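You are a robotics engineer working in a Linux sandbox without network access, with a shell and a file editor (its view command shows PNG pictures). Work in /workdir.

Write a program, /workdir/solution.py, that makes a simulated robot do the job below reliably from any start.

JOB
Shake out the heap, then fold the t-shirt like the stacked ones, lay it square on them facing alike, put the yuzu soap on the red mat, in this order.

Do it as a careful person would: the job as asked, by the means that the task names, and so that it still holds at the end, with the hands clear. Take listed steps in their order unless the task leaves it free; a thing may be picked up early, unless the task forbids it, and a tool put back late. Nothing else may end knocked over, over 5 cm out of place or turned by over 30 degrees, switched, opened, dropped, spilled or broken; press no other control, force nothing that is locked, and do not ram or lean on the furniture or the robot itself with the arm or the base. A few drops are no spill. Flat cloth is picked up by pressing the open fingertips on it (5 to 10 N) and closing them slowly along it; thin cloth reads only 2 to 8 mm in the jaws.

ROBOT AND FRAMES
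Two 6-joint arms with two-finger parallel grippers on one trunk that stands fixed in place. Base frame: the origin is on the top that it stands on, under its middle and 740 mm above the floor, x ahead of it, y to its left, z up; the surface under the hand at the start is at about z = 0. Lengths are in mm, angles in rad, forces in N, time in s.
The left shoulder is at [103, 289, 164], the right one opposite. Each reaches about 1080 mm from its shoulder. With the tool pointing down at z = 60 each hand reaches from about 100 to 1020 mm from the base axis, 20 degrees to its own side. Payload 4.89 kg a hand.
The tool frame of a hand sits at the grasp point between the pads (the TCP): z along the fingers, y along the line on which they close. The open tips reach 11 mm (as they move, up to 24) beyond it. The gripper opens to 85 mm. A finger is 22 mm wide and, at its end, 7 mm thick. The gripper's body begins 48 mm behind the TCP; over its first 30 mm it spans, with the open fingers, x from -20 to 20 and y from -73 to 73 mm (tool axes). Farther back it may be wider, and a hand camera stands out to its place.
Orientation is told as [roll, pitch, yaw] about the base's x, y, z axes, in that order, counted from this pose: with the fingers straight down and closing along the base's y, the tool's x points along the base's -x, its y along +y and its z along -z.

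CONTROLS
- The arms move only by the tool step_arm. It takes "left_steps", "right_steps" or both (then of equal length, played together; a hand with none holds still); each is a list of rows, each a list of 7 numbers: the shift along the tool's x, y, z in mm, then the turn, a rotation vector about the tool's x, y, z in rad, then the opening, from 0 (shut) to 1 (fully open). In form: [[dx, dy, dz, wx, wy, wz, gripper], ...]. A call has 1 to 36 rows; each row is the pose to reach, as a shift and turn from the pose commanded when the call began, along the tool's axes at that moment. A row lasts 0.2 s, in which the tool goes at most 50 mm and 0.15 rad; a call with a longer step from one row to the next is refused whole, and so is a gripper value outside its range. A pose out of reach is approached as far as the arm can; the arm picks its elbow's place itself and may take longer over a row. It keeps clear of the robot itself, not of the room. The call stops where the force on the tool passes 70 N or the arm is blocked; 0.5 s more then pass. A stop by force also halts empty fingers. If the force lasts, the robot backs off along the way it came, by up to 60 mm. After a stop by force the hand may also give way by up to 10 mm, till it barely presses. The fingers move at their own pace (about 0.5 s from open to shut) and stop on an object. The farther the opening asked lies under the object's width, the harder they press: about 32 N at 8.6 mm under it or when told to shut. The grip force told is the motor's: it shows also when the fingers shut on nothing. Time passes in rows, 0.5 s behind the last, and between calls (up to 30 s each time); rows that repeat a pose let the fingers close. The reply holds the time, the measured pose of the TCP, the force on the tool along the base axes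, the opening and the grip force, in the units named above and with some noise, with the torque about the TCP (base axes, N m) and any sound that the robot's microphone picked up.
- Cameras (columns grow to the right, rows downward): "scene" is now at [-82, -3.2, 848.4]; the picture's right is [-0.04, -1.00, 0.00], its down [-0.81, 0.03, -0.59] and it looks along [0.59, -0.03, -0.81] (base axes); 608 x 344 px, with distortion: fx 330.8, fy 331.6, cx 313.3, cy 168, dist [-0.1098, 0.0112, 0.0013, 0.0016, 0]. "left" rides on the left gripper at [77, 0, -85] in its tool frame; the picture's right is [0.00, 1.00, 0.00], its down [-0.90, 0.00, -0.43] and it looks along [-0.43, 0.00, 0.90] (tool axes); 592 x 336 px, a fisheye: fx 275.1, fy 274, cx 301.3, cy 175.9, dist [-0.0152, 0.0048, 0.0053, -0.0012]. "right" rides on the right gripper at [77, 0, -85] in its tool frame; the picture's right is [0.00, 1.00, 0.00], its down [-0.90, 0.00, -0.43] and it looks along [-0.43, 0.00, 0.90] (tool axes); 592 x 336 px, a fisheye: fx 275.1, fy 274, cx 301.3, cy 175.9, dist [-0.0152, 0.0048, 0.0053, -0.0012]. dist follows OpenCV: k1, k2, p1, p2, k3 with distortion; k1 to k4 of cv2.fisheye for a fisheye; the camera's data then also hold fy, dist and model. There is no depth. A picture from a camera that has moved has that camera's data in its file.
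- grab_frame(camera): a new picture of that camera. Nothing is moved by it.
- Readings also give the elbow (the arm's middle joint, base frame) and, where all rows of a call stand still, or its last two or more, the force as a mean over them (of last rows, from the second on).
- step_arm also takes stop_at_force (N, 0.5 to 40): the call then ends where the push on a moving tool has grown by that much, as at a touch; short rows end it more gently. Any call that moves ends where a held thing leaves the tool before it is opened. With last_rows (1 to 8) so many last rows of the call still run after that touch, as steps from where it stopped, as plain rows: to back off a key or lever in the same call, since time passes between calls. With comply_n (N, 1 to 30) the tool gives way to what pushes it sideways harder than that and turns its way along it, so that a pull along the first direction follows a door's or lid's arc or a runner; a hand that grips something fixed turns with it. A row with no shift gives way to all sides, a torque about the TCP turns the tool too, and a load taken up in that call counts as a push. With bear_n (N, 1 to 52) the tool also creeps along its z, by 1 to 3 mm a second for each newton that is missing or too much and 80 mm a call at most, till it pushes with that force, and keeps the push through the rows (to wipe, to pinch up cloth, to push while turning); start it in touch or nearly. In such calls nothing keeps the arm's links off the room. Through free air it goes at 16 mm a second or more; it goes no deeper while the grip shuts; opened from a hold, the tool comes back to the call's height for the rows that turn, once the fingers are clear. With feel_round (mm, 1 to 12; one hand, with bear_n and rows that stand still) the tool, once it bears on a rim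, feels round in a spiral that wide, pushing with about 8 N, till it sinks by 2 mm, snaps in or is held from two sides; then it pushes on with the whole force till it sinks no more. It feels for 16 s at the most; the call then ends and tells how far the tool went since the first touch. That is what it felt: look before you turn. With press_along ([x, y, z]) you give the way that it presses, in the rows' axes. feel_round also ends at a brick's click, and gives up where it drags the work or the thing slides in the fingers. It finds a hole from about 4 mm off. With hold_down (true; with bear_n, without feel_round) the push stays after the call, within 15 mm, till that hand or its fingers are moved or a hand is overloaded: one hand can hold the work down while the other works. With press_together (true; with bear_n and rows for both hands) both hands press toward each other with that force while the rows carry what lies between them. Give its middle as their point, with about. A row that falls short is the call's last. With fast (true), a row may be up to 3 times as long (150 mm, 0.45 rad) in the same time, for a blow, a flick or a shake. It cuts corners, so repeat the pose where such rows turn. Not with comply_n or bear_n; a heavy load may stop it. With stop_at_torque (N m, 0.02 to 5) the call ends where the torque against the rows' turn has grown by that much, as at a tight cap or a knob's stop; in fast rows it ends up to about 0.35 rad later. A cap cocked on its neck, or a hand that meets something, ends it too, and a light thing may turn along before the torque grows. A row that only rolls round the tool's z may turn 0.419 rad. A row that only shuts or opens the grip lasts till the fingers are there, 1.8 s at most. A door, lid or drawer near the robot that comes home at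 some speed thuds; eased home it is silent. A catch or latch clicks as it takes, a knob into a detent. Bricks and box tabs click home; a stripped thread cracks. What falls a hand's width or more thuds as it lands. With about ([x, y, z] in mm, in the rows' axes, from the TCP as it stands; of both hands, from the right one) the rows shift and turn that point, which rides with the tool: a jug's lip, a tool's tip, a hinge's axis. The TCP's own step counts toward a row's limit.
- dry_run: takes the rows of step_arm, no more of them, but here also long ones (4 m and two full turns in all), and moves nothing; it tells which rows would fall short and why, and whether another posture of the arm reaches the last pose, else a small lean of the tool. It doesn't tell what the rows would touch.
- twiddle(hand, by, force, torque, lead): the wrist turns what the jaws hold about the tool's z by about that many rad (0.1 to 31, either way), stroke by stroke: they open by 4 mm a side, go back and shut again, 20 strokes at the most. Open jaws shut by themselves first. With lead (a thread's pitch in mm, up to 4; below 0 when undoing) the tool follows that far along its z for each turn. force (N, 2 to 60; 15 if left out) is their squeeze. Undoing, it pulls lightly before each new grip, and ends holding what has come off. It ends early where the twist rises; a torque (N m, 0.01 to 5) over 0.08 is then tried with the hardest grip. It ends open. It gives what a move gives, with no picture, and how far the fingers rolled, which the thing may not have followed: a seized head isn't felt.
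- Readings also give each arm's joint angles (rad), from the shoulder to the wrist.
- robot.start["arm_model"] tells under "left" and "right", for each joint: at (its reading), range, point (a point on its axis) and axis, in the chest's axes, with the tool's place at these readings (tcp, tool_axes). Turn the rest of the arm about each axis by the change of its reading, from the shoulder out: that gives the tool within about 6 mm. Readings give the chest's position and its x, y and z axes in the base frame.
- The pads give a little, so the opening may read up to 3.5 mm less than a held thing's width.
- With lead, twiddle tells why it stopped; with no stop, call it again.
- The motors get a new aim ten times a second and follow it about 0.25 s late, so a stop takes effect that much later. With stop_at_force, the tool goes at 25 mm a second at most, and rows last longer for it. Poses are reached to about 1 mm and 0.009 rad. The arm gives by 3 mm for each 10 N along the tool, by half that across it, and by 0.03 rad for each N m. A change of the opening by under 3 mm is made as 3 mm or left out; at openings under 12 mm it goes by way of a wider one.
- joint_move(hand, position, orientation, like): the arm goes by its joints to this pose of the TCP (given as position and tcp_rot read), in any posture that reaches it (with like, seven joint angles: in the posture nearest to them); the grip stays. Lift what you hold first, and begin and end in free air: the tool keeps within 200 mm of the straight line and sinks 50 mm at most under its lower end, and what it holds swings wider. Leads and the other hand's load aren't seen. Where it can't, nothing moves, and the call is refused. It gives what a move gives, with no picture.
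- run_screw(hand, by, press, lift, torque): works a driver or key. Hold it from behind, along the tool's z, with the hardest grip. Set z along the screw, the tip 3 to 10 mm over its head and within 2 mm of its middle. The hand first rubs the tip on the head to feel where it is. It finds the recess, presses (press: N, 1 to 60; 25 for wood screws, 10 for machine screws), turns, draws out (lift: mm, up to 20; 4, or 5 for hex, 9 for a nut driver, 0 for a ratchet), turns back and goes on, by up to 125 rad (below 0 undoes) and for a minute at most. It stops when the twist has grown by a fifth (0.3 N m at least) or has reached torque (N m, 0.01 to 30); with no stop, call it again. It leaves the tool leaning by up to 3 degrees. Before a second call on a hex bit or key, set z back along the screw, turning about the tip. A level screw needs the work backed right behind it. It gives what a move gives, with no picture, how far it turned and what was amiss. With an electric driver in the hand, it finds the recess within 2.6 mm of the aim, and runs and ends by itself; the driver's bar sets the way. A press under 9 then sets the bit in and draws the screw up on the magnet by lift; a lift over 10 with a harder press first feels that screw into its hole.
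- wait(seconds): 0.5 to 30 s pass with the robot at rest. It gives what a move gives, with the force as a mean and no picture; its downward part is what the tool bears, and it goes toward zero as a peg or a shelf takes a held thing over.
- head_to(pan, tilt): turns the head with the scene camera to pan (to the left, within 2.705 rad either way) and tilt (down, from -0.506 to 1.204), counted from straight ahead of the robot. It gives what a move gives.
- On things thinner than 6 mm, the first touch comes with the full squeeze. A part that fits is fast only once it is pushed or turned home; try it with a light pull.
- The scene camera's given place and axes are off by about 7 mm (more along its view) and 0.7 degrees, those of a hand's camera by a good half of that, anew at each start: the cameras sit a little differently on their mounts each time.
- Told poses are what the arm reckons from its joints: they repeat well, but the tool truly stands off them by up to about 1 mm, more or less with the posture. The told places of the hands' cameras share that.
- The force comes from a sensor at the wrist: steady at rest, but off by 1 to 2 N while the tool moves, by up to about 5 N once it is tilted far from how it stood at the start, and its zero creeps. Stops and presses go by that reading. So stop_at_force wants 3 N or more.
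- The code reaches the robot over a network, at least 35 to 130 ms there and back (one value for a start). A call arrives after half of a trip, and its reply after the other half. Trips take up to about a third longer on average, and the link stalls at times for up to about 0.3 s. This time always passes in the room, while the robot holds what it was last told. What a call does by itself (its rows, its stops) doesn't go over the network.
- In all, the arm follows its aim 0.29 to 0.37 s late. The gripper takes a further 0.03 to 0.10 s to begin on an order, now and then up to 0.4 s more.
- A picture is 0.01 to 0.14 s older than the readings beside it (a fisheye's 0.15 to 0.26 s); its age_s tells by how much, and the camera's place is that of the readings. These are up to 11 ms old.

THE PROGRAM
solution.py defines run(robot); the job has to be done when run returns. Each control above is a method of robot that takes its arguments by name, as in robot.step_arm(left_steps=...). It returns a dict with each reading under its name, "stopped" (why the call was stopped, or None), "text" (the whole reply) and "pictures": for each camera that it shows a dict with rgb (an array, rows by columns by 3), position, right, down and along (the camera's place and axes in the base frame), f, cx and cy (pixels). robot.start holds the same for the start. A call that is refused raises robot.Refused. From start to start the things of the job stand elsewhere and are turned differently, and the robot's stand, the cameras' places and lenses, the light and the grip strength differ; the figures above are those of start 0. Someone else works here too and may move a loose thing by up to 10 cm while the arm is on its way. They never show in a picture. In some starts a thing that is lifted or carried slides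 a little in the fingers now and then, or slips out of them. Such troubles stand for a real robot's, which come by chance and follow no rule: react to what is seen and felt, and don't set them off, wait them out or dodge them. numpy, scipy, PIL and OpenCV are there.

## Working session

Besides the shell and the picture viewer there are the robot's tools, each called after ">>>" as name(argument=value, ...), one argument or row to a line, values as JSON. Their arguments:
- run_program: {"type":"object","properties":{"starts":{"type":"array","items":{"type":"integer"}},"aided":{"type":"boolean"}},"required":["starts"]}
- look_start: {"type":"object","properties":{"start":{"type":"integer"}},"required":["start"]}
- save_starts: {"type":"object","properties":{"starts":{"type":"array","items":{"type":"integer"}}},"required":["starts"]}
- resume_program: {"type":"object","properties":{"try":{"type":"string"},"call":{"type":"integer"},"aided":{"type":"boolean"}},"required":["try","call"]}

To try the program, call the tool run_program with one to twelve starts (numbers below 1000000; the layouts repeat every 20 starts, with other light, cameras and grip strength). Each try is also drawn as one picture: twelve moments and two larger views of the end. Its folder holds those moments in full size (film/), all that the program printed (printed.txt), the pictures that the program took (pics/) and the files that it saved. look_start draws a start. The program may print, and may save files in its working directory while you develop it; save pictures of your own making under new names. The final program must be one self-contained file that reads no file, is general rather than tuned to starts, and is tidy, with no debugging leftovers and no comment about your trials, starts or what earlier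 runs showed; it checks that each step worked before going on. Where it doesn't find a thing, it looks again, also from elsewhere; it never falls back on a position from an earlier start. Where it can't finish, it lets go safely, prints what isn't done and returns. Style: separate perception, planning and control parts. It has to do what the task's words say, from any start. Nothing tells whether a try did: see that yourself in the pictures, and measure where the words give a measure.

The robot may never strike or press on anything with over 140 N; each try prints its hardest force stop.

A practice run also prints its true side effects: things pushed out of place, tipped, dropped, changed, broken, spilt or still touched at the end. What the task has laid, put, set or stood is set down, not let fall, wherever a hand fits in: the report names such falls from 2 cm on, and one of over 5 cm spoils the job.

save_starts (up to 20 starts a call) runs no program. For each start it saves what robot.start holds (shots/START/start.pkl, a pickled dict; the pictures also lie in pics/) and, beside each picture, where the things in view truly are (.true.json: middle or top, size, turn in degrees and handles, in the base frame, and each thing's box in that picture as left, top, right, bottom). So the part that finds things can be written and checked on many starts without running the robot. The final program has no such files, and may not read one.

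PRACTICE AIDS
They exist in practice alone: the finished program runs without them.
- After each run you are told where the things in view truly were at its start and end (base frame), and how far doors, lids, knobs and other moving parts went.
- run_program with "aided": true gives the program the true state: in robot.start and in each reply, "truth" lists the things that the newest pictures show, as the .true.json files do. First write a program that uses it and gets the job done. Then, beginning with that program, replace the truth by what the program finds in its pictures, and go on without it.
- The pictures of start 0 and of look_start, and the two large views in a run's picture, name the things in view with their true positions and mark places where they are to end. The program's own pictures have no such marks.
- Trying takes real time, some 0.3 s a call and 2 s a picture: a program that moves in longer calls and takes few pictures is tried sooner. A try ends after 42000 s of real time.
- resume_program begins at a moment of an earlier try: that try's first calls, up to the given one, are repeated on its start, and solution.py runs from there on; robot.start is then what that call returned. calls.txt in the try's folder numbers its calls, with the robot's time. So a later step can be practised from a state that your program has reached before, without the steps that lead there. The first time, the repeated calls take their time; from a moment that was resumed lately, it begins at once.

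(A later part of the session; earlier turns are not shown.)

```bash
cd /workdir/dev; cat src/e_job.py
```

```text
class Eyes:
    """Takes pictures, corrects the cameras' told places, and hands the pictures to the perception."""

    def __init__(self, arms):
        self.arms = arms
        self.free = np.ones(TABLE.shape, bool)    # the table's top less the tray
        self.scene_error = np.zeros(3)
        self.errors = {hand: camera_error(arms.picture(hand), *arms.pose(hand), arms.opening(hand)) for hand in HANDS}

    def scene(self, *heights):
        return self._views("scene", TABLE, map(TABLE.lifted, heights))

    def close_up(self, hand, centre, reach, *heights):
        grid = Grid(centre - reach, centre + reach, 1.5)
        return self._views(hand, grid, map(grid.lifted, heights))

    def shirt(self):
        view, = self.scene(CLOTH_Z)
        cloths = view.cloths(self.free)
        return Shirt(TABLE.points[cloths[0]], TABLE.outline(cloths[0]), view.prints(cloths[0])) if cloths else None

    def cloth_near(self, hand, place):
        view, = self.close_up(hand, place, 110, CLOTH_Z)
        cloths = view.cloths(TABLE.sample(self.free, view.grid.points) > 0.5, in_shade=True)
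        return view.grid.points[np.any(cloths, 0)] if cloths else np.empty((0, 2))

    def hanging_print(self):
        """Whether the shirt that hangs between the hands shows its print to the robot."""
        grid = Grid((0, HANGING_PLACE[1] - 200), (500, HANGING_PLACE[1] + 200), 2.5)
        view, = self._views("scene", grid, [grid.lifted(HANGING_PLACE[0])[..., ::-1]])
        return any(view.prints(cloth) for cloth in view.cloths()[:1])

    def _views(self, camera, grid, layers):
        picture = self.arms.picture(camera)
        if camera in HANDS:
            error, links = self.errors[camera] @ camera_axes(picture), self.arms.finger_links(camera)
        else:
            error, links = self.scene_error, self.arms.arm_links(LEFT) + self.arms.arm_links(RIGHT)
        picture = {**picture, "position": picture["position"] + error}
        return [View(picture, grid, points, links) for points in layers]


# --------------------------------------------------------------------- job

HEAD_POSES = ((0.08, 1.03), (-0.2, 0.95), (0.35, 0.95))
TIME_LIMIT, MOST_SHAKES, MOST_HANGS = 1200.0, 10, 7
TWO_LAYERS, ALL_LAYERS = 1.8, 5.5    # least readings of the jaws on the shirt, and on the folded shirt
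FOLD_TOLERANCE, PILE_TOLERANCE = 45.0, 40.0
FOLD_BULGE = 8.0    # by this much two soft folds lie farther apart than their lines
LEFT_FROM = 280.0    # beyond this y the left hand makes a first grip
UNTWISTED = {LEFT: 0.0, RIGHT: 0.0}


class Job:
    """The steps of the job. Each stage of the shirt's way checks how it lies, acts, and returns the next stage."""

    def __init__(self, robot):
        self.arms = Arms(robot)
        self.eyes = Eyes(self.arms)
        self.table = self.room = self.stack = self.emblem = self.mat = None
        self.shakes = self.hangs = self.flat_lays = 0

    # Looking.

    def survey(self):
        """Finds the table, the mat, the stack and the tray, and sets the scene camera right by the hand's view of the mat."""
        self.arms.move(Leg(OUT_OF_VIEW, QUICK))
        for pose in HEAD_POSES:
            self.arms.turn_head(*pose)
            ground, mat_level, tray_level, stack_level = self.eyes.scene(0.0, MAT_Z, TRAY_Z, STACK_Z)
            table = find_table(ground)
            self.mat = mat = table is not None and find_mat(mat_level, table)
            self.stack, _ = mat and find_stack(stack_level, mat.centre) or (None, None)
            if self.stack:
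                break
        else:
            raise Failed("the stack and the mat were not found")
        tray = find_tray(tray_level, self.stack, mat, table)
        self.stack, self.emblem = self.look_at_stack()
        error = self.mat.centre - mat.centre
        self.eyes.scene_error = at(error, 0) * (norm(error) < 45)
        self.table = TABLE.fill(TABLE.outline(table) + self.eyes.scene_error[:2])
        self.eyes.free = self.table & ~TABLE.fill(tray.corners(5) + error) & (TABLE.points[..., 0] > 110)
        self.room = ndimage.distance_transform_edt(self.eyes.free) * TABLE.cell

    def look_at_shirt(self):
        for goals, pose in zip((OUT_OF_VIEW, ASIDE, ASIDE), HEAD_POSES):
            self.arms.move(Leg(goals, QUICK), rest(1))
            self.arms.turn_head(*pose)
            shirt = self.eyes.shirt()
            if shirt:
                return shirt
        raise Failed("the shirt was not found")

    def look_at_stack(self, height=STACK_Z):
        """Measures the mat and the stack, whose outline lies at that height, and finds the top shirt's print."""
        for back, z in ((0, 390), (60, 430), (-40, 350)):
            above = Goal(at(self.stack.point(-back), z), angle_of(self.stack.axis), UPRIGHT, FULL_OPENING)
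            self.arms.move(Leg({LEFT: OUT_OF_VIEW[LEFT], RIGHT: above}, BRISK), rest(2))
            stack_level, mat_level = self.eyes.close_up(RIGHT, self.stack.centre, 330, height, MAT_Z)
            self.mat = find_mat(mat_level) or self.mat
            found = find_stack(stack_level, self.stack.centre)
            if found:
                return found
        raise Failed("no squarely folded shirt shows on top of the stack")

    # Handling the soap.

    def search_soap(self, hand, places):
        for place in places:
            self.arms.move(Leg({hand: Goal(at(place, 260), 0.0, UPRIGHT, 75.0)}, BRISK), rest(2))
            soap = find_soap(*self.eyes.close_up(hand, place, 240, SOAP_Z))
            if soap:
                return soap
        raise Failed("the soap was not found")

    def take_soap(self, hand, soap):
        """Comes down in steps, follows the soap where it is seen anew, and grips it across its width."""
        for z in (110, 55, 55, 55):
            above = Goal(at(soap.centre, z), closing_yaw(hand, left_of(soap.axis)), UPRIGHT, 75.0)
            self.arms.move(Leg({hand: above}, BRISK), rest(2))
            before, soap = soap, find_soap(*self.eyes.close_up(hand, soap.centre, 170, SOAP_Z)) or soap
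            if z < 100 and norm(soap.centre - before.centre) < 10:
                break
        self.arms.move(Leg({hand: Goal(at(soap.centre, 42), closing_yaw(hand, left_of(soap.axis)))}))
        if self.arms.move(Leg({hand: Goal(at(soap.centre, 5))}), stop_at_force=5):
            if self.arms.aim[hand].tip[2] > 14:
                raise Failed("a finger came down on the soap")
            self.arms.move(Leg(shifted({hand: self.arms.aim[hand]}, vec(0, 0, 4))))
        for opening in (33.0, 19.0):
            self.arms.move(Leg({hand: Goal(opening=opening)}), rest(1))
            if opening + 2 < self.arms.opening(hand) < 45:
                return
        raise Failed("the jaws did not close on the soap")

    def move_soap(self, hand, place, way, target, z):
        """Carries the soap at height z and sets it down; takes it up again till it is seen within the target."""
        for _ in range(6):
            soap = self.search_soap(hand, [place, place + 110 * AHEAD, place + 120 * LEFTWARD, place - 120 * LEFTWARD])
            goal = target()
            if (abs(goal.local(soap.centre)) < vec(goal.length, goal.width) / 2 - 30).all():
                return
            try:
                self.take_soap(hand, soap)
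                self.arms.move(*carrying_legs(hand, self.arms.feet[hand], self.arms.aim[hand].tip[:2], way, goal, z))
                self.arms.move(Leg({hand: Goal(at(goal.centre, -2))}), stop_at_force=4)
            except Failed:
                pass
            place = self.arms.aim[hand].tip[:2]
            self.arms.move(Leg({hand: Goal(opening=65.0)}), rest(1), Leg({hand: Goal(at(place, 100))}))
        raise Failed("the soap could not be put in its place")

    def park_soap(self):
        """The soap lies where the shirt has to be spread, so it waits at a place that both hands reach."""
        heap = self.look_at_shirt()
        soap = find_soap(*self.eyes.scene(SOAP_Z), self.table)
        soap = soap or self.search_soap(LEFT, [vec(x, y) for y in (400, 150) for x in (600, 400)])
        self.move_soap(LEFT, soap.centre, way_round_heap(heap.points), lambda: SOAP_REST, 22)

    def put_soap_on_mat(self):
        def mat():
            self.mat = find_mat(*self.eyes.close_up(RIGHT, self.mat.centre, 200, MAT_Z)) or self.mat
            return self.mat

        self.move_soap(RIGHT, SOAP_REST.centre, way_round_stack(self.stack, self.mat), mat, 42)

    # Handling the shirt.

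    def pinch(self, pinches, least=TWO_LAYERS):
        """Pinches up the cloth at each place, as the hand's own camera sees it, and tells where the hands hold it."""
        idle = {hand: ASIDE[hand] for hand in HANDS if not self.arms.holds(hand)}
        approach, held = Leg({**idle, **over_pinches(pinches, 170)}, QUICK), {}
        for _ in range(3):
            self.arms.move(approach, Leg(over_pinches(pinches, HOVER_Z), BRISK), rest(2))
            pinches = {hand: refit(pinch, self.eyes.cloth_near(hand, pinch.anchor)) or pinch for hand, pinch in pinches.items()}
            down = over_pinches(pinches, 1.5)
            self.arms.move(Leg(over_pinches(pinches, 24)), Leg(down, CREEP), rest(1))
            depths = {hand: self.arms.tip_height(hand) for hand in pinches}
            leans = {hand: -self.arms.reachable(hand, down[hand]._replace(lean=-SCOOPING_LEAN * pinch.outward)).lean @ pinch.outward
                     for hand, pinch in pinches.items()}
            self.arms.move(*closing_legs(pinches, depths, leans), bear_n=PRESS)
            held.update(pinches)
            pinches = {hand: pinch for hand, pinch in pinches.items() if self.arms.opening(hand) < least}
            if not pinches:
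                return held
            approach = Leg(over_pinches(pinches, 10), rows=3)
        raise Failed("the jaws did not get hold of the cloth")

    def trail(self, hand):
        """Shakes the shirt in one hand and trails it over the table; gives a pinch at what hung lowest."""
        for z in (690, 440):
            self.arms.move(*trailing_legs(hand, self.arms.aim[hand].tip[:2], z))
            shirt = self.eyes.shirt()
            pinch = shirt and tip_pinch(shirt.points, -SIDE[hand] * LEFTWARD)
            if pinch and norm(pinch.anchor - self.arms.aim[hand].tip[:2]) > 190:
                return pinch
        raise Failed("the shirt does not hang out")

    def hang(self, length, twists=None):
        """Lifts the shirt by both hands, draws it taut between them and shakes it."""
        self.hangs += 1
        if self.hangs > MOST_HANGS:
            raise Failed("the shirt does not come flat")
        span, z = Span.of(self.arms.aim), length + 26
        span = Span(max(span.width - 12, 200), twists or span.twists)
        self.arms.move(Leg(shifted(self.arms.aim, vec(0, 0, 70)), BRISK), Leg(span.goals(HANGING_PLACE, z), BRISK), rest(1))
        if not self.arms.move(Leg(span._replace(width=640).goals(HANGING_PLACE, z)), stop_at_force=3):
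            raise Failed("the shirt did not come taut between the hands")
        span = span._replace(width=Span.of(self.arms.aim).width - 9)
        goals = span.goals(HANGING_PLACE, z)
        self.arms.move(Leg(goals), *shaking_legs(goals), rest(1))
        return span

    def let_go(self, forward, inset=INSET):
        """Leaves the edge that the hands have put down; where they can't draw off, they rise straight up."""
        try:
            self.arms.move(*leaving_legs(self.arms.aim, forward, inset))
        except Failed:
            self.arms.move(Leg(shifted(self.arms.aim, 0, 30.0)), Leg(shifted(self.arms.aim, vec(0, 0, 110))))

    def lay(self, span, length, wish, forward=AHEAD, needs=()):
        """Lays the hanging shirt out on the free part of the table, with the held edge near a wished place."""
        end = roomy_place(self.room, wish, forward, [(INSET, way * span.width / 2, 35) for way in (1, -1)] + list(needs))
        self.arms.move(*laying_legs(span, length, end, forward))
        self.let_go(forward)

    def fold_side(self, points, neck, axis, outward, reach):
        """Folds one side in, sleeve and all, over the line that lies so far outward of the neck."""
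        at_sleeve, at_hem = HANDS if outward[1] > 0 else HANDS[::-1]
        hem, sleeve = side_pinches(points, axis, outward)
        held = self.pinch({at_hem: hem, at_sleeve: sleeve})
        neck = neck + outward * ((held[at_hem].anchor - hem.anchor) @ outward)
        places = {at_hem: held[at_hem].anchor, at_sleeve: drawn_out(held[at_sleeve].anchor, neck, axis, outward)}
        self.arms.move(*folding_legs(self.arms.aim, places, neck + reach * outward, -outward, 14), rest(1))
        self.let_go(-outward)

    def put_down(self):
        """Whatever the hands still hold is set down in the middle of the table."""
        self.arms.move(Leg({hand: Goal(at(goal.tip, max(goal.tip[2], 120))) for hand, goal in self.arms.aim.items()}))
        holding = [hand for hand in HANDS if self.arms.holds(hand)]
        span = Span(200.0 if len(holding) == 2 else 0.0, UNTWISTED)
        self.arms.move(Leg({hand: ASIDE[hand]._replace(opening=40.0) for hand in HANDS if hand not in holding}, BRISK))
        for z, opening in ((560, None), (40, None), (45, 40.0), (200, None)) if holding else ():
            goals = span.goals(vec(470, 150), z)
            self.arms.move(Leg({hand: goals[hand]._replace(opening=opening) for hand in holding}, BRISK, 2))

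    # The stages of the shirt's way.

    def shake_out(self):
        """Takes the heap by a jutting end; every other time by its middle, which undoes tangles that an end does not."""
        self.shakes, self.hangs = self.shakes + 1, 0
        shirt = self.look_at_shirt()
        end = pinch_near(shirt, most_jutting(shirt.outline, shirt.points, 95))
        return self.spread_across(end if self.shakes % 2 else middle_pinch(shirt.points), 2)

    def spread_across(self, pinch, regrasps):
        """The hands take turns at the shirt's lowest end, which brings them to two far corners, and lay it out."""
        hand = RIGHT if pinch.anchor[1] < LEFT_FROM else LEFT
        self.pinch({hand: pinch})
        for _ in range(regrasps):
            self.pinch({OTHER[hand]: self.trail(hand)})
            hand = OTHER[hand]
        self.lay(self.hang(340, UNTWISTED), 340, vec(655, 140))
        return self.spread_further

    def spread_further(self, forward=AHEAD):
        """Makes out how the shirt was laid, and goes on with the best corners that lie free."""
        shirt = self.look_at_shirt()
        lay = fit_lay(shirt, forward)
        if lay.match < 0.8:
            return self.shake_out
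        if lie_free(lay.hem, 100):
            across = left_of(unit(lay.hem[0].place - lay.hem[1].place))
            return self.spread_by_hem(shirt, across * np.sign(across @ (lay.hem[0].place - shirt.points.mean(0))))
        if lie_free(lay.sleeves, 45):
            return self.spread_by_sleeves(shirt, lay.sleeves)
        return self.spread_across(tip_pinch(shirt.points, -forward), 1)

    def spread_by_sleeves(self, shirt, sleeves):
        """Laid out by its sleeves, the shirt shows both corners of its hem."""
        forward = heading(0.2)
        self.pinch(share_out([pinch_near(shirt, sleeve.place) for sleeve in sleeves]))
        self.lay(self.hang(370, UNTWISTED), 370, vec(660, 140), forward, [(-370, -SHIRT_WIDTH / 2, 40)])
        return lambda: self.spread_further(forward)

    def spread_by_hem(self, shirt, outward, left_way=LEFTWARD):
        """Lays the shirt flat on its front with the collar toward the robot, after a half turn if it needs one."""
        self.pinch(end_pinches(shirt.points, outward, left_way=left_way))
        length = SHIRT_LENGTH - 12
        span = self.hang(length)
        if span.width < 1.1 * SHIRT_WIDTH and self.eyes.hanging_print():
            self.arms.move(*turning_legs(span, length))
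            self.let_go(-LEFTWARD)
            return lambda: self.spread_by_hem(self.look_at_shirt(), -LEFTWARD, AHEAD)
        self.lay(span, length, vec(660, 85), needs=[(-355, -262, 22), (0, -SHIRT_WIDTH / 2, 40)])
        return self.fold_sides

    def fold_sides(self):
        """Folds both sides in, sleeves and all, to the width of the stacked shirts."""
        self.flat_lays += 1
        shirt = self.look_at_shirt()
        body = find_flat_body(shirt, 14 + 3 * self.flat_lays)
        if not body:
            return self.spread_further
        left, width = -left_of(body.axis), self.stack.width - FOLD_BULGE
        neck = body.point(body.length / 2, body.local(find_neck(shirt.points, body))[1] / 2)
        self.fold_side(shirt.points, neck, body.axis, left, width / 2)
        shirt = self.look_at_shirt()
        edge = np.median(extent(shirt.points, neck, left, np.linspace(-430, -50, 11)))
        if not abs(edge - width / 2) < FOLD_TOLERANCE:
            raise Failed("the first side did not fold over")
        self.fold_side(shirt.points, neck, body.axis, -left, width - edge)
        return lambda: self.fold_in_half(body.axis)

    def fold_in_half(self, axis):
        """Draws the strip straight and folds the hem over the sleeves, up to the collar."""
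        shirt = self.look_at_shirt()
        strip, unevenness = measure_body(shirt.points, axis, np.linspace(40, 400, 13))
        if not strip or max(abs(strip.width - self.stack.width), unevenness) > FOLD_TOLERANCE:
            raise Failed("the second side did not fold over")
        pinches, pull = end_pinches(shirt.points, -strip.axis, HEM_INSET), -90 * strip.axis
        held = self.pinch(pinches)
        line = strip.centre + pull + np.mean([held[hand].anchor - pinches[hand].anchor for hand in HANDS], 0)
        drawn, places = shifted(self.arms.aim, at(pull, 20)), {hand: held[hand].anchor + pull for hand in HANDS}
        self.arms.move(Leg(drawn, SLOW), *folding_legs(drawn, places, line, strip.axis, 20), rest(1))
        self.let_go(strip.axis, HEM_INSET)
        return lambda: self.put_on_stack(strip.axis)

    def put_on_stack(self, axis):
        """Carries the folded shirt by two corners and lays it on the stack, front up and collar on collar."""
        self.stack, self.emblem = self.look_at_stack()
        shirt = self.look_at_shirt()
        packet, unevenness = measure_body(shirt.points, axis)
        if not packet or max(abs(packet.length - self.stack.length), unevenness) > FOLD_TOLERANCE:
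            raise Failed("the shirt did not fold in half")
        self.pinch(end_pinches(shirt.points, packet.axis, DEEP_INSET), ALL_LAYERS)
        forward = heading(angle_of(self.stack.axis) + facing_of(self.arms.aim) - angle_of(-packet.axis))
        self.arms.move(*stacking_legs(self.arms.aim, packet.axis, self.stack, forward))
        self.let_go(forward, DEEP_INSET)
        return self.check_pile

    def check_pile(self):
        """Done if the pile has kept its outline and shows a print where it did before; else the shirt comes off again."""
        try:
            pile, emblem = self.look_at_stack(PILE_Z + 16)
        except Failed:
            return self.take_back
        overhang = (abs(self.stack.local(pile.corners())) - vec(self.stack.length, self.stack.width) / 2).max()
        return None if max(overhang, norm(emblem - self.emblem)) < PILE_TOLERANCE else self.take_back

    def take_back(self):
        """Plucks the shirt off the stack by its top layer, reaching no deeper than it must."""
        over = {RIGHT: Goal(at(self.stack.centre, 130), angle_of(self.stack.axis), UPRIGHT, 45.0)}
        for z in PILE_Z + vec(8, -2, -12, -20):
            self.arms.move(Leg(over, BRISK), Leg({RIGHT: Goal(at(self.stack.centre, z))}), rest(1),
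                           Leg({RIGHT: Goal(opening=0.0)}, rows=6))
            if self.arms.holds(RIGHT):
                self.arms.move(Leg(shifted(over, vec(0, 0, 400))))
                break
        raise Failed("the shirt did not lie square on the stack")

    def fold_and_stack(self):
        stage, trouble = self.shake_out, "the shirt does not come flat"
        while stage:
            if stage == self.shake_out and (self.arms.time() > TIME_LIMIT or self.shakes >= MOST_SHAKES):
                raise Failed(trouble)
            try:
                stage = stage()
            except Failed as reason:
                self.put_down()
                stage, trouble = self.shake_out, str(reason)

    def withdraw(self):
        self.arms.move(Leg({hand: Goal(at(goal.tip, max(goal.tip[2], 260)), opening=60.0) for hand, goal in self.arms.aim.items()}, BRISK))


def run(robot):
    job = Job(robot)
    steps = [("find the stack and the mat", job.survey), ("clear the soap out of the way", job.park_soap),
             ("shake out, fold and stack the t-shirt", job.fold_and_stack),
             ("put the soap on the mat", job.put_soap_on_mat)]
    while steps:
        try:
            steps[0][1]()
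        except (Failed, robot.Refused) as reason:
            print(f"Not done: {'; '.join(name for name, _ in steps)}. Reason: {reason}.")
            break
        steps.pop(0)
    job.withdraw()
```

```bash
cd /workdir/dev; cat src/b_see.py
```

```text
# -------------------------------------------------------------- perception

TABLE = Grid((-20, -800), (880, 700), 2.5)
CLOTH_Z, SOAP_Z, MAT_Z, TRAY_Z, STACK_Z = 4.0, 18.0, 6.0, 15.0, 33.0    # heights at which their outlines lie

SHIRT_LENGTH, SHIRT_WIDTH = 475.0, 345.0
HALF_SHIRT = np.array([(-235, 175), (48, 175), (50, 222), (140, 268), (207, 150), (235, 60)], float)
FLAT_SHIRT = np.vstack([HALF_SHIRT, [(222, 0)], HALF_SHIRT[::-1] * (1, -1)])    # its outline, hem to collar and back
HEM_CORNERS, SLEEVE_TIPS = (0, -1), (3, -4)

Shirt = namedtuple("Shirt", "points outline prints")
Lay = namedtuple("Lay", "match hem sleeves")
Corner = namedtuple("Corner", "place clearance from_crease")
Corner.__doc__ = """A corner of a doubled shirt; its clearance is how far it lies outside the other layer."""


def camera_error(picture, position, axes, opening):
    """How far a hand's camera sits from its told place, along its own axes. It shows in where the pads' edges appear."""
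    inner, base = opening / 2 + 1, tip_reach(opening) - PAD_LENGTH
    edges = ([(inner, base + z, 1, 0) for z in range(3, 34, 5)] + [(inner + 6, base + z, -1, 0) for z in range(3, 22, 5)]
             + [(inner + y, base, 0, 1.5) for y in (1.5, 2.5, 3.5, 4.5)])
    probes = position + np.array([(FINGER_WIDTH / 2, side * (y + onto * dy), z + onto * dz)
                                  for onto in (1, -1) for y, z, dy, dz in edges for side in (1, -1)]) @ axes.T
    errors = (np.array(list(np.ndindex(27, 27, 35))) - (13, 13, 17)) * (0.7, 0.7, 0.9)
    pixels = project(picture, probes - (errors @ camera_axes(picture))[:, None]).astype(np.float32)
    light = np.log(picture["rgb"].sum(-1, dtype=np.float32) + 20)
    on_pad, beside = np.hsplit(cv2.remap(light, pixels[..., 0], pixels[..., 1], cv2.INTER_LINEAR), 2)
    scores = np.clip(on_pad - beside, -0.4, 0.4).mean(1)
    return errors[scores > scores.max() - 0.01].mean(0) if scores.max() > 0.3 else np.zeros(3)


def hidden_by(links, eye, points):
    """Which of the points are hidden from the eye by round links, each given as (start, end, radius)."""
    rays = points[::2, ::2] - eye
    rays /= norm(rays)[..., None]
    hidden = np.zeros(rays.shape[:2], bool)
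    for start, end, radius in links:
        for centre in np.linspace(start, end, 2 + int(1.4 * norm(end - start) / radius)) - eye:
            hidden |= rays @ centre > np.sqrt(max(centre @ centre - radius ** 2, 0))
    return np.kron(hidden, np.ones((2, 2), bool))[:points.shape[0], :points.shape[1]]


def colour_maps(rgb):
    """Blueness, greenness and lightness as logarithms, counted from the wood in the same picture."""
    red, green, blue = np.moveaxis(cv2.GaussianBlur(rgb.astype(np.float32), (0, 0), 0.6) + 6.0, -1, 0)
    maps = np.log(np.dstack([blue / red, green / red, red + green + blue]))
    wood = (maps[..., 0] < -0.25) & (maps[..., 1] > -0.55) & (maps[..., 2] > np.percentile(maps[..., 2], 90) - 0.9)
    return maps - (np.median(maps[wood], 0) if wood.mean() > 0.02 else np.float32([-0.65, -0.31, 5.85]))


class View:
    """A picture resampled at one base-frame point for each cell of a grid."""

    def __init__(self, picture, grid, points, links=()):
        self.grid = grid
        pixels = project(picture, points).astype(np.float32)
        rows, columns = picture["rgb"].shape[:2]
        self.seen = ((pixels > 1) & (pixels < (columns - 2, rows - 2))).all(-1)
        self.seen &= ~hidden_by(links, np.asarray(picture["position"]), points)
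        maps = cv2.remap(colour_maps(picture["rgb"]), pixels[..., 0], pixels[..., 1], cv2.INTER_LINEAR)
        self.blue, self.green, self.light = np.moveaxis(maps, -1, 0)

    def parts(self, mask, least):
        """The regions of a mask without specks and holes, largest first."""
        clean = ndimage.binary_opening(mask & self.seen, iterations=2)
        return [ndimage.binary_fill_holes(region) for region in self.grid.regions(clean, least)]

    def contrast(self, channel, span=110.0):
        """A colour map less its surroundings."""
        step = int(span / 11 / self.grid.cell)
        around = ndimage.median_filter(np.where(self.seen, channel, 0)[::step, ::step], 11)
        return channel - cv2.resize(around, channel.shape[::-1])

    def cloths(self, where=True, in_shade=False):
        """The blue regions. Shaded cloth looks like the dark tray, so it counts only when that is asked for."""
        glare = (self.light > 0.4) & (self.blue < 0.85)
        blue = self.blue > (0.45 if in_shade else np.where(self.light < -0.6, 0.75, 0.55))
        return self.parts(blue & ~glare & where, 2000)

    def prints(self, cloth):
        """The light patches on a cloth."""
        inside = ndimage.binary_erosion(self.grid.hull(cloth), iterations=2)
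        pale = self.blue < np.median(self.blue[cloth]) - 0.3
        lighter = self.light > np.median(self.light[cloth]) + 0.3
        return self.parts(inside & lighter & pale & (self.blue > 0.15), 1000)


def find_table(view):
    """The cells of the table's top."""
    wood = (abs(view.blue) < 0.35) & (abs(view.green) < 0.2) & (view.light > -0.55)
    parts = view.parts(ndimage.binary_opening(wood, iterations=4), 200000)
    return view.grid.hull(parts[0]) if parts else None


def find_mat(view, where=True):
    red = (view.green < -0.5) & (view.light > -0.55)
    whole = [part for part in view.parts(red & where, 4000) if view.seen[ndimage.binary_dilation(part, iterations=2)].all()]
    boxes = [Box.around(view.grid.points[view.grid.hull(part)]) for part in whole]
    return next((box for box in boxes if box.length < 170 and box.width > 60), None)


def find_soap(view, where=True):
    """The soap is a small box with yellow sides and a white label."""
    blue, green, light = map(view.contrast, (view.blue, view.green, view.light))
    yellow = (view.blue < -0.15) & (blue < -0.2) & (view.green > -0.2) & (light > -0.15)
    label = (view.blue < 0.7) & (view.green > -0.05) & (green > 0.07) & (light > 0.3)
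    body = ndimage.binary_closing(yellow | label, iterations=2)
    for part in view.parts(body & where, 700):
        box = Box.around(view.grid.points[part])
        rim = ndimage.binary_dilation(part, iterations=2) & (blue < -0.12)
        if 42 < box.length < 105 and 20 < box.width < 75 and view.grid.area(rim) > 60:
            return box
    return None


def find_stack(view, near):
    """The folded shirt nearest to a place, with its axis toward the collar, and the middle of its print."""
    for cloth in sorted(view.cloths(), key=lambda part: norm(view.grid.points[part].mean(0) - near)):
        box, prints = Box.around(view.grid.points[cloth]), view.prints(cloth)
        if prints and view.grid.area(cloth) > 0.8 * box.length * box.width > 25000:
            emblem = view.grid.points[view.grid.hull(prints[0])].mean(0)
            along, across = box.local(emblem)
            if abs(across) > abs(along):
                box = Box(box.centre, left_of(box.axis), box.width, box.length)
            return box._replace(axis=-np.sign(box.local(emblem)[0]) * box.axis), emblem
    return None


def find_tray(view, stack, mat, table):
    """The dark tray around the stack and the mat, squared to the stack."""
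    dark = table & (view.light < -0.5) & (view.green > -0.3) & (view.blue > 0.08)
    under = view.grid.fill(stack.corners(15)) | view.grid.fill(mat.corners(20))
    part = next(part for part in view.parts(dark | under, 1) if (part & under).any())
    low, high = np.percentile(stack.local(view.grid.points[part]), (0.2, 99.8), axis=0)
    return Box(stack.point(*(low + high) / 2), stack.axis, *(high - low))


def extent(points, origin, outward, offsets=(-8.0, 0.0, 8.0)):
    """How far a cloth reaches from origin along outward, on lines set off to the left; -inf where it isn't met."""
    along, across = (points - origin) @ outward, (points - origin) @ left_of(outward)
    return np.array([along.max(where=abs(across - offset) < 2, initial=-np.inf) for offset in offsets])


def tip_of(points, direction):
    """The end of a cloth in a direction, and the way that this end points."""
    depth = points @ direction
    end = points[depth > depth.max() - 4]
    end = end[len(end) // 2]
    return end, unit(end - points[norm(points - end) < 50].mean(0))


def most_jutting(places, points, radius):
    """Of some places on a cloth's outline, that which has the least cloth around it."""
    return places[(norm(places[:, None] - points[None, ::5]) < radius).sum(1).argmin()]


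def fit_lay(shirt, forward):
    """A shirt that hung between the hands and was laid forward lies doubled along its front edge.

    The outline of a flat shirt is doubled in all ways to find the one that covers the same cells.
    """
    offsets, centre = np.linspace(-110, 110, 12), shirt.points.mean(0)
    slope, reach = np.polyfit(offsets, np.maximum(extent(shirt.points, centre, forward, offsets), 0), 1)
    crease = Box(centre + reach * forward, heading(angle_of(forward) - np.arctan(slope)), 0, 0)
    grid = Grid((-520, -400), (1, 400), 5.0)
    seen = grid.fill(crease.local(shirt.outline))

    def layers(slant, along, across):
        flat = FLAT_SHIRT @ np.stack([heading(slant), left_of(heading(slant))]) + (along, across)
        return flat, flat * (-1, 1)

    def cover(pose):
        return np.logical_or(*map(grid.fill, layers(*pose)))

    def match(pose):
        cells = cover(pose)
        return np.count_nonzero(cells & seen) / max(np.count_nonzero(cells | seen), 1)

    def improve(pose):
        for step in (1, 1, 0.5, 0.5, 0.25):
            pose = max((pose + step * (np.array(way) - 1) * (0.06, 10, 10) for way in np.ndindex(3, 3, 3)), key=match)
        return pose

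    middle = crease.local(centre)[1]
    poses = [vec(slant, along, middle - grid.points[cover((slant, along, 0))][:, 1].mean())
             for slant in np.linspace(-np.pi / 2, np.pi / 2, 25) for along in np.arange(-220, 230, 20)
             if along < 130 or abs(slant) < 0.6]
    best = max(map(improve, sorted(poses, key=match)[-6:]), key=match)
    flat, mirrored = layers(*best)
    corners = [Corner(crease.point(-abs(along), across),
                      -cv2.pointPolygonTest(flat.astype(np.float32), (along, across), True), abs(along))
               for along, across in mirrored]
    return Lay(match(best), [corners[i] for i in HEM_CORNERS], [corners[i] for i in SLEEVE_TIPS])


def measure_body(points, axis, stations=np.linspace(40, 200, 9)):
    """The box on the straight sides of a cloth, measured at stations from its rear end, and their unevenness."""
    centre = points.mean(0)
    for _ in range(3):
        rear = centre - axis * np.median(extent(points, centre, -axis, np.linspace(-80, 80, 9)))
        left = extent(points, rear, left_of(axis), -stations)
        right = extent(points, rear, -left_of(axis), stations)
        if not np.isfinite([*rear, *left, *right]).all():
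            return None, None
        slope, offset = np.polyfit(stations, (left - right) / 2, 1)
        rear, axis = rear + offset * left_of(axis), heading(angle_of(axis) + np.arctan(slope))
        length = np.percentile((points - rear) @ axis, 99.8)
        centre = rear + axis * length / 2
    return Box(centre, axis, length, np.median(left + right)), np.ptp(left + right)


def find_flat_body(shirt, tolerance):
    """The body's box if the shirt lies flat on its front, collar toward the robot, with both sleeves out."""
    body, unevenness = measure_body(shirt.points, -AHEAD)
    if not body or shirt.prints or max(SHIRT_LENGTH - body.length, abs(SHIRT_WIDTH - body.width), unevenness) > tolerance:
        return None
    along, across = body.local(shirt.points).T
    return body if min(across[along > 0].max(), -across[along > 0].min()) > body.width / 2 + 42 - tolerance else None


def find_neck(points, body):
    """The middle of the notch between the two corners of the collar."""
    offsets = np.arange(-110.0, 111.0, 2.5)
    top = ndimage.gaussian_filter1d(np.maximum(extent(points, body.centre, body.axis, offsets), 0), 2)
    middles = offsets[abs(offsets) <= 40]
    notch = sum(weight * np.interp(middles + shift, offsets, top)
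                for shift, weight in ((-58, 1), (-20, -1), (20, -1), (58, 1), (-90, -0.5), (90, -0.5)))
    return body.point(body.length / 2, middles[notch.argmax()])
```

```bash
cd /workdir/dev; cat ed.py; echo ----; cat tl.py; echo ----; cat t.py; echo ----; cat pv.py; echo ---; cat pile2.py; echo ---; cat story.py; ls ../runs | tail -30
```

```text
def sub(f,a,b):
    f='/workdir/dev/src/'+f+'.py';t=open(f).read(); assert t.count(a)==1,(f,a,t.count(a)); open(f,'w').write(t.replace(a,b))
def cut(f,a,b,new):
    f='/workdir/dev/src/'+f+'.py';t=open(f).read(); assert t.count(a)==1,(f,a,t.count(a)); i=t.index(a); j=t.index(b,i); open(f,'w').write(t[:i]+new+t[j:])
----
import glob,pickle,json,sys
exec(open('/workdir/dev/src/a_base.py').read()+open('/workdir/dev/src/b_see.py').read())
from mont import mont
np.set_printoptions(precision=1,suppress=True,linewidth=200)
load=lambda f:pickle.load(open(f,'rb'))
files=lambda p:sorted(glob.glob('/workdir/runs/'+p+'.pkl'),key=lambda f:(len(f.split('/')[-2]),f))
name=lambda f:f.split('_start')[1][:-4]
def cloth_of(d):
    v=View(d['pic'],TABLE,TABLE.lifted(CLOTH_Z),links_of(d));y=TABLE.points[...,1];x=TABLE.points[...,0]
    r=[c for c in v.cloths((x<830)&(x>110)&(y<560)) if TABLE.points[c][:,1].mean()>-200]
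    return v,(r or v.cloths((y>-200)&(x>110)))[0]
G=Grid((130,-250),(830,550),2.)
def canvas(d,G=G):
    px=project(d['pic'],G.lifted(CLOTH_Z)).astype(np.float32);return cv2.remap(d['pic']['rgb'],px[...,0],px[...,1],cv2.INTER_LINEAR)[::-1,::-1,::-1].copy()
def uv(p,G=G): return tuple(np.round((np.array(G.shape)-1-(p-G.low)/G.cell)[::-1]).astype(int).tolist())
def dot(im,p,c,r=3,G=G): cv2.circle(im,uv(p,G),r,c,1)
def line(im,p,q,c,G=G): cv2.line(im,uv(p,G),uv(q,G),c,1)
def poly(im,P,c,G=G): [line(im,p,q,c,G) for p,q in zip(P,np.roll(P,1,0))]
def links_of(d): return d['links2'] if 'links2' in d else [(a,b,68.) for c in d.get('links',[]) for a,b in zip(c,c[1:])]
----
from tl import *
from pv import show,label
ims=[];labs=[]
for s in sys.argv[2:]:
    for p in('put_on_stack.pinch_left','put_on_stack+held_left','put_on_stack+up_left','put_on_stack.pinch_right','put_on_stack+held_right','put_on_stack+up_right','put_on_stack+up_scene'):
        f=files(f'{sys.argv[1]}_start{s}/*{p}')[0];im=show(f)
        ims.append(im[90:330,170:430] if 'scene' not in p else im[20:260,290:550]);labs.append(s+p[12:])
mont(ims,'a.png',7,1,labs)
----
"""pv.py out cols scale [plan:x0:y0:x1:y1:cell[:z]] patterns...  montage of pickled pictures"""
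import sys,glob,pickle,cv2,numpy as np,re
sys.path.insert(0,'/workdir/dev')
from mont import mont
exec(open('/workdir/dev/src/a_base.py').read())
def load(f): return pickle.load(open(f,'rb'))
def show(f,plan=None,z=5,marks=True):
    d=load(f);p=d['pic'];t=d['truth'].get('blue t-shirt') if d.get('truth') else None
    K=np.array(t['own_corners']+[t['neck']],float) if t and marks and 'own_corners' in t else []
    if plan is None:
        im=p['rgb'][...,::-1].copy();uv=project(p,K) if len(K) else []
    else:
        px=project(p,plan.lifted(z)).astype(np.float32);im=cv2.remap(p['rgb'],px[...,0],px[...,1],cv2.INTER_LINEAR)[::-1,::-1,::-1].copy()
        uv=(np.array(plan.shape)-1-(K[:,:2]-plan.low)/plan.cell)[:,::-1] if len(K) else []
    for k,q in enumerate(uv):
        if abs(q).max()<900: cv2.circle(im,tuple(np.round(q).astype(int).tolist()),3,[(0,0,255),(0,255,0),(255,0,255),(0,255,255),(255,255,255)][k],1)
    return im
def label(f):
    a,b=f.split('/')[-2:];b=b[:-4].replace('look_at_shirt','L').replace('spread_','').replace('_scene','').replace('shake_out.','')
    return a.split('start')[-1]+'/'+b[1:]
if __name__=='__main__':
    out,cols,scale,*pats=sys.argv[1:];plan=None;z=5
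    if pats[0].startswith('plan'):
        v=[float(q) for q in pats[0].split(':')[1:]] or [150,-250,800,500,1.5];plan=Grid(v[:2],v[2:4],v[4]);pats=pats[1:];z=(v+[5])[5]
    fs=[f for p in pats for f in sorted(glob.glob(('/workdir/runs/' if p[0]!='/' else '')+p+'.pkl'),key=lambda f:(len(f.split('/')[-2]),f))]
    mont([show(f,plan,z) for f in fs],out,int(cols),float(scale),[label(f) for f in fs])
---
"""pile2.py run out: plan views of the stack before and the pile after, with the true box of the top shirt"""
from tl import *
ims=[];labs=[]
for f in files(sys.argv[1]+'_start*/*check_pile.look_at_stack_right'):
    d=load(f);T=d['truth'];t=T.get('blue t-shirt');s=T.get('folded blue t-shirt3')
    S=Box(*d['stack']);B=Box(np.array(s['centre'][:2]),heading(np.radians(s['yaw']+90)),244,215) if s else Box(S.point(3,4),S.axis,244,215)
    g=Grid(S.centre-330,S.centre+330,1.5);v=View(d['pic'],g,g.lifted(62),d['links2']);r=find_stack(v,S.centre)
    c=v.cloths()[0];L=B.local(g.points[c])
    print(name(f)[:8],'stack',B.local(S.centre),round(S.length),round(S.width),'pile along',np.percentile(L[:,0],[0,2,98,100]).round(),'across',np.percentile(L[:,1],[0,2,98,100]).round(),r and ('box',round(r[0].length),round(r[0].width),round(np.degrees(wrap(angle_of(r[0].axis)-angle_of(B.axis)))),'fill',round(g.area(c)/r[0].length/r[0].width,2),'print',B.local(r[1]).round().tolist()))
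    if t and 'corners' in t: print('          corners seen',*[L[np.argmax(L@w)].round() for w in((1,1),(-1,1),(-1,-1),(1,-1))],'true',*[(lambda C:C[np.argmax(C@w)].round())(B.local(np.array(t['corners'])[:,:2])) for w in((1,1),(-1,1),(-1,-1),(1,-1))],'z',t['centre'][2],t['top_z'],'own',*B.local(np.array(t['own_corners']+[t['neck']])[:,:2]).round())
    G2=Grid((-165,-155),(165,155),1.);P=B.centre+G2.points[...,:1]*B.axis+G2.points[...,1:]*left_of(B.axis)
    px=project(d['pic'],np.dstack([P,np.full(G2.shape,62.)])).astype(np.float32);im=cv2.remap(d['pic']['rgb'],px[...,0],px[...,1],cv2.INTER_LINEAR)[::-1,::-1,::-1].copy()
    U=Box(vec(0,0),AHEAD,244,215);poly(im,U.corners(),(0,255,0),G2);poly(im,U.corners(15),(0,255,255),G2)
    ims.append(im);labs.append(name(f)[:8])
mont(ims,sys.argv[2],5,1,labs)
---
import sys,glob,re
for d in sorted(glob.glob(f'/workdir/runs/{sys.argv[1]}_start*'),key=lambda f:(len(f),f)):
    out=[];t=0;last=None
    for l in open(d+'/log.txt'):
        m=re.match(r'  t=([\d.]+) real=(\d+) (\S*)',l)
        if m:
            t=float(m[1]);real=m[2];st=[s for s in m[3].split('.') if s.startswith(('spread','fold_','put_','park','shake','check','take_b'))];st=st[-1] if st else last
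            if st!=last: out.append(f'[{t:.0f} {st.replace("spread_","")}]');last=st
            if 'short by' in l: out.append('SHORT'+re.search(r'short by ([\d]+)',l)[1])
            if 'sound' in l: out.append('SOUND')
        if l.startswith('FAILED'): out.append('FAIL:'+' '.join(l.split()[2:])[:48].upper())
        if l.startswith('= hang '): out.append('hang'+l[8:11])
        if l.startswith('= hanging_print True'): out.append('PRINT')
        if l.startswith('= measure_body'): out.append('body'+'/'.join(re.findall(r'(\d+)\.\d+\)? ?',l.split(']')[-1])) if 'None' not in l else 'bodyNone')
        if l.startswith('= fit_lay'): out.append('m'+l[12:15])
        if l.startswith('Traceback'): out.append('CRASH')
    print(d.split('start')[1],'real',real,' '.join(out),'\n')
011_start26
011_start27
011_start28
011_start30
011_start31
011_start34
012_start0
012_start1
012_start13
012_start14
012_start15
012_start2
012_start3
012_start4
012_start6
012_start7
012_start8
012_start9
013_start20
013_start21
013_start23
013_start24
013_start26
013_start27
013_start29
013_start32
013_start33
013_start34
013_start35
013_start38
```

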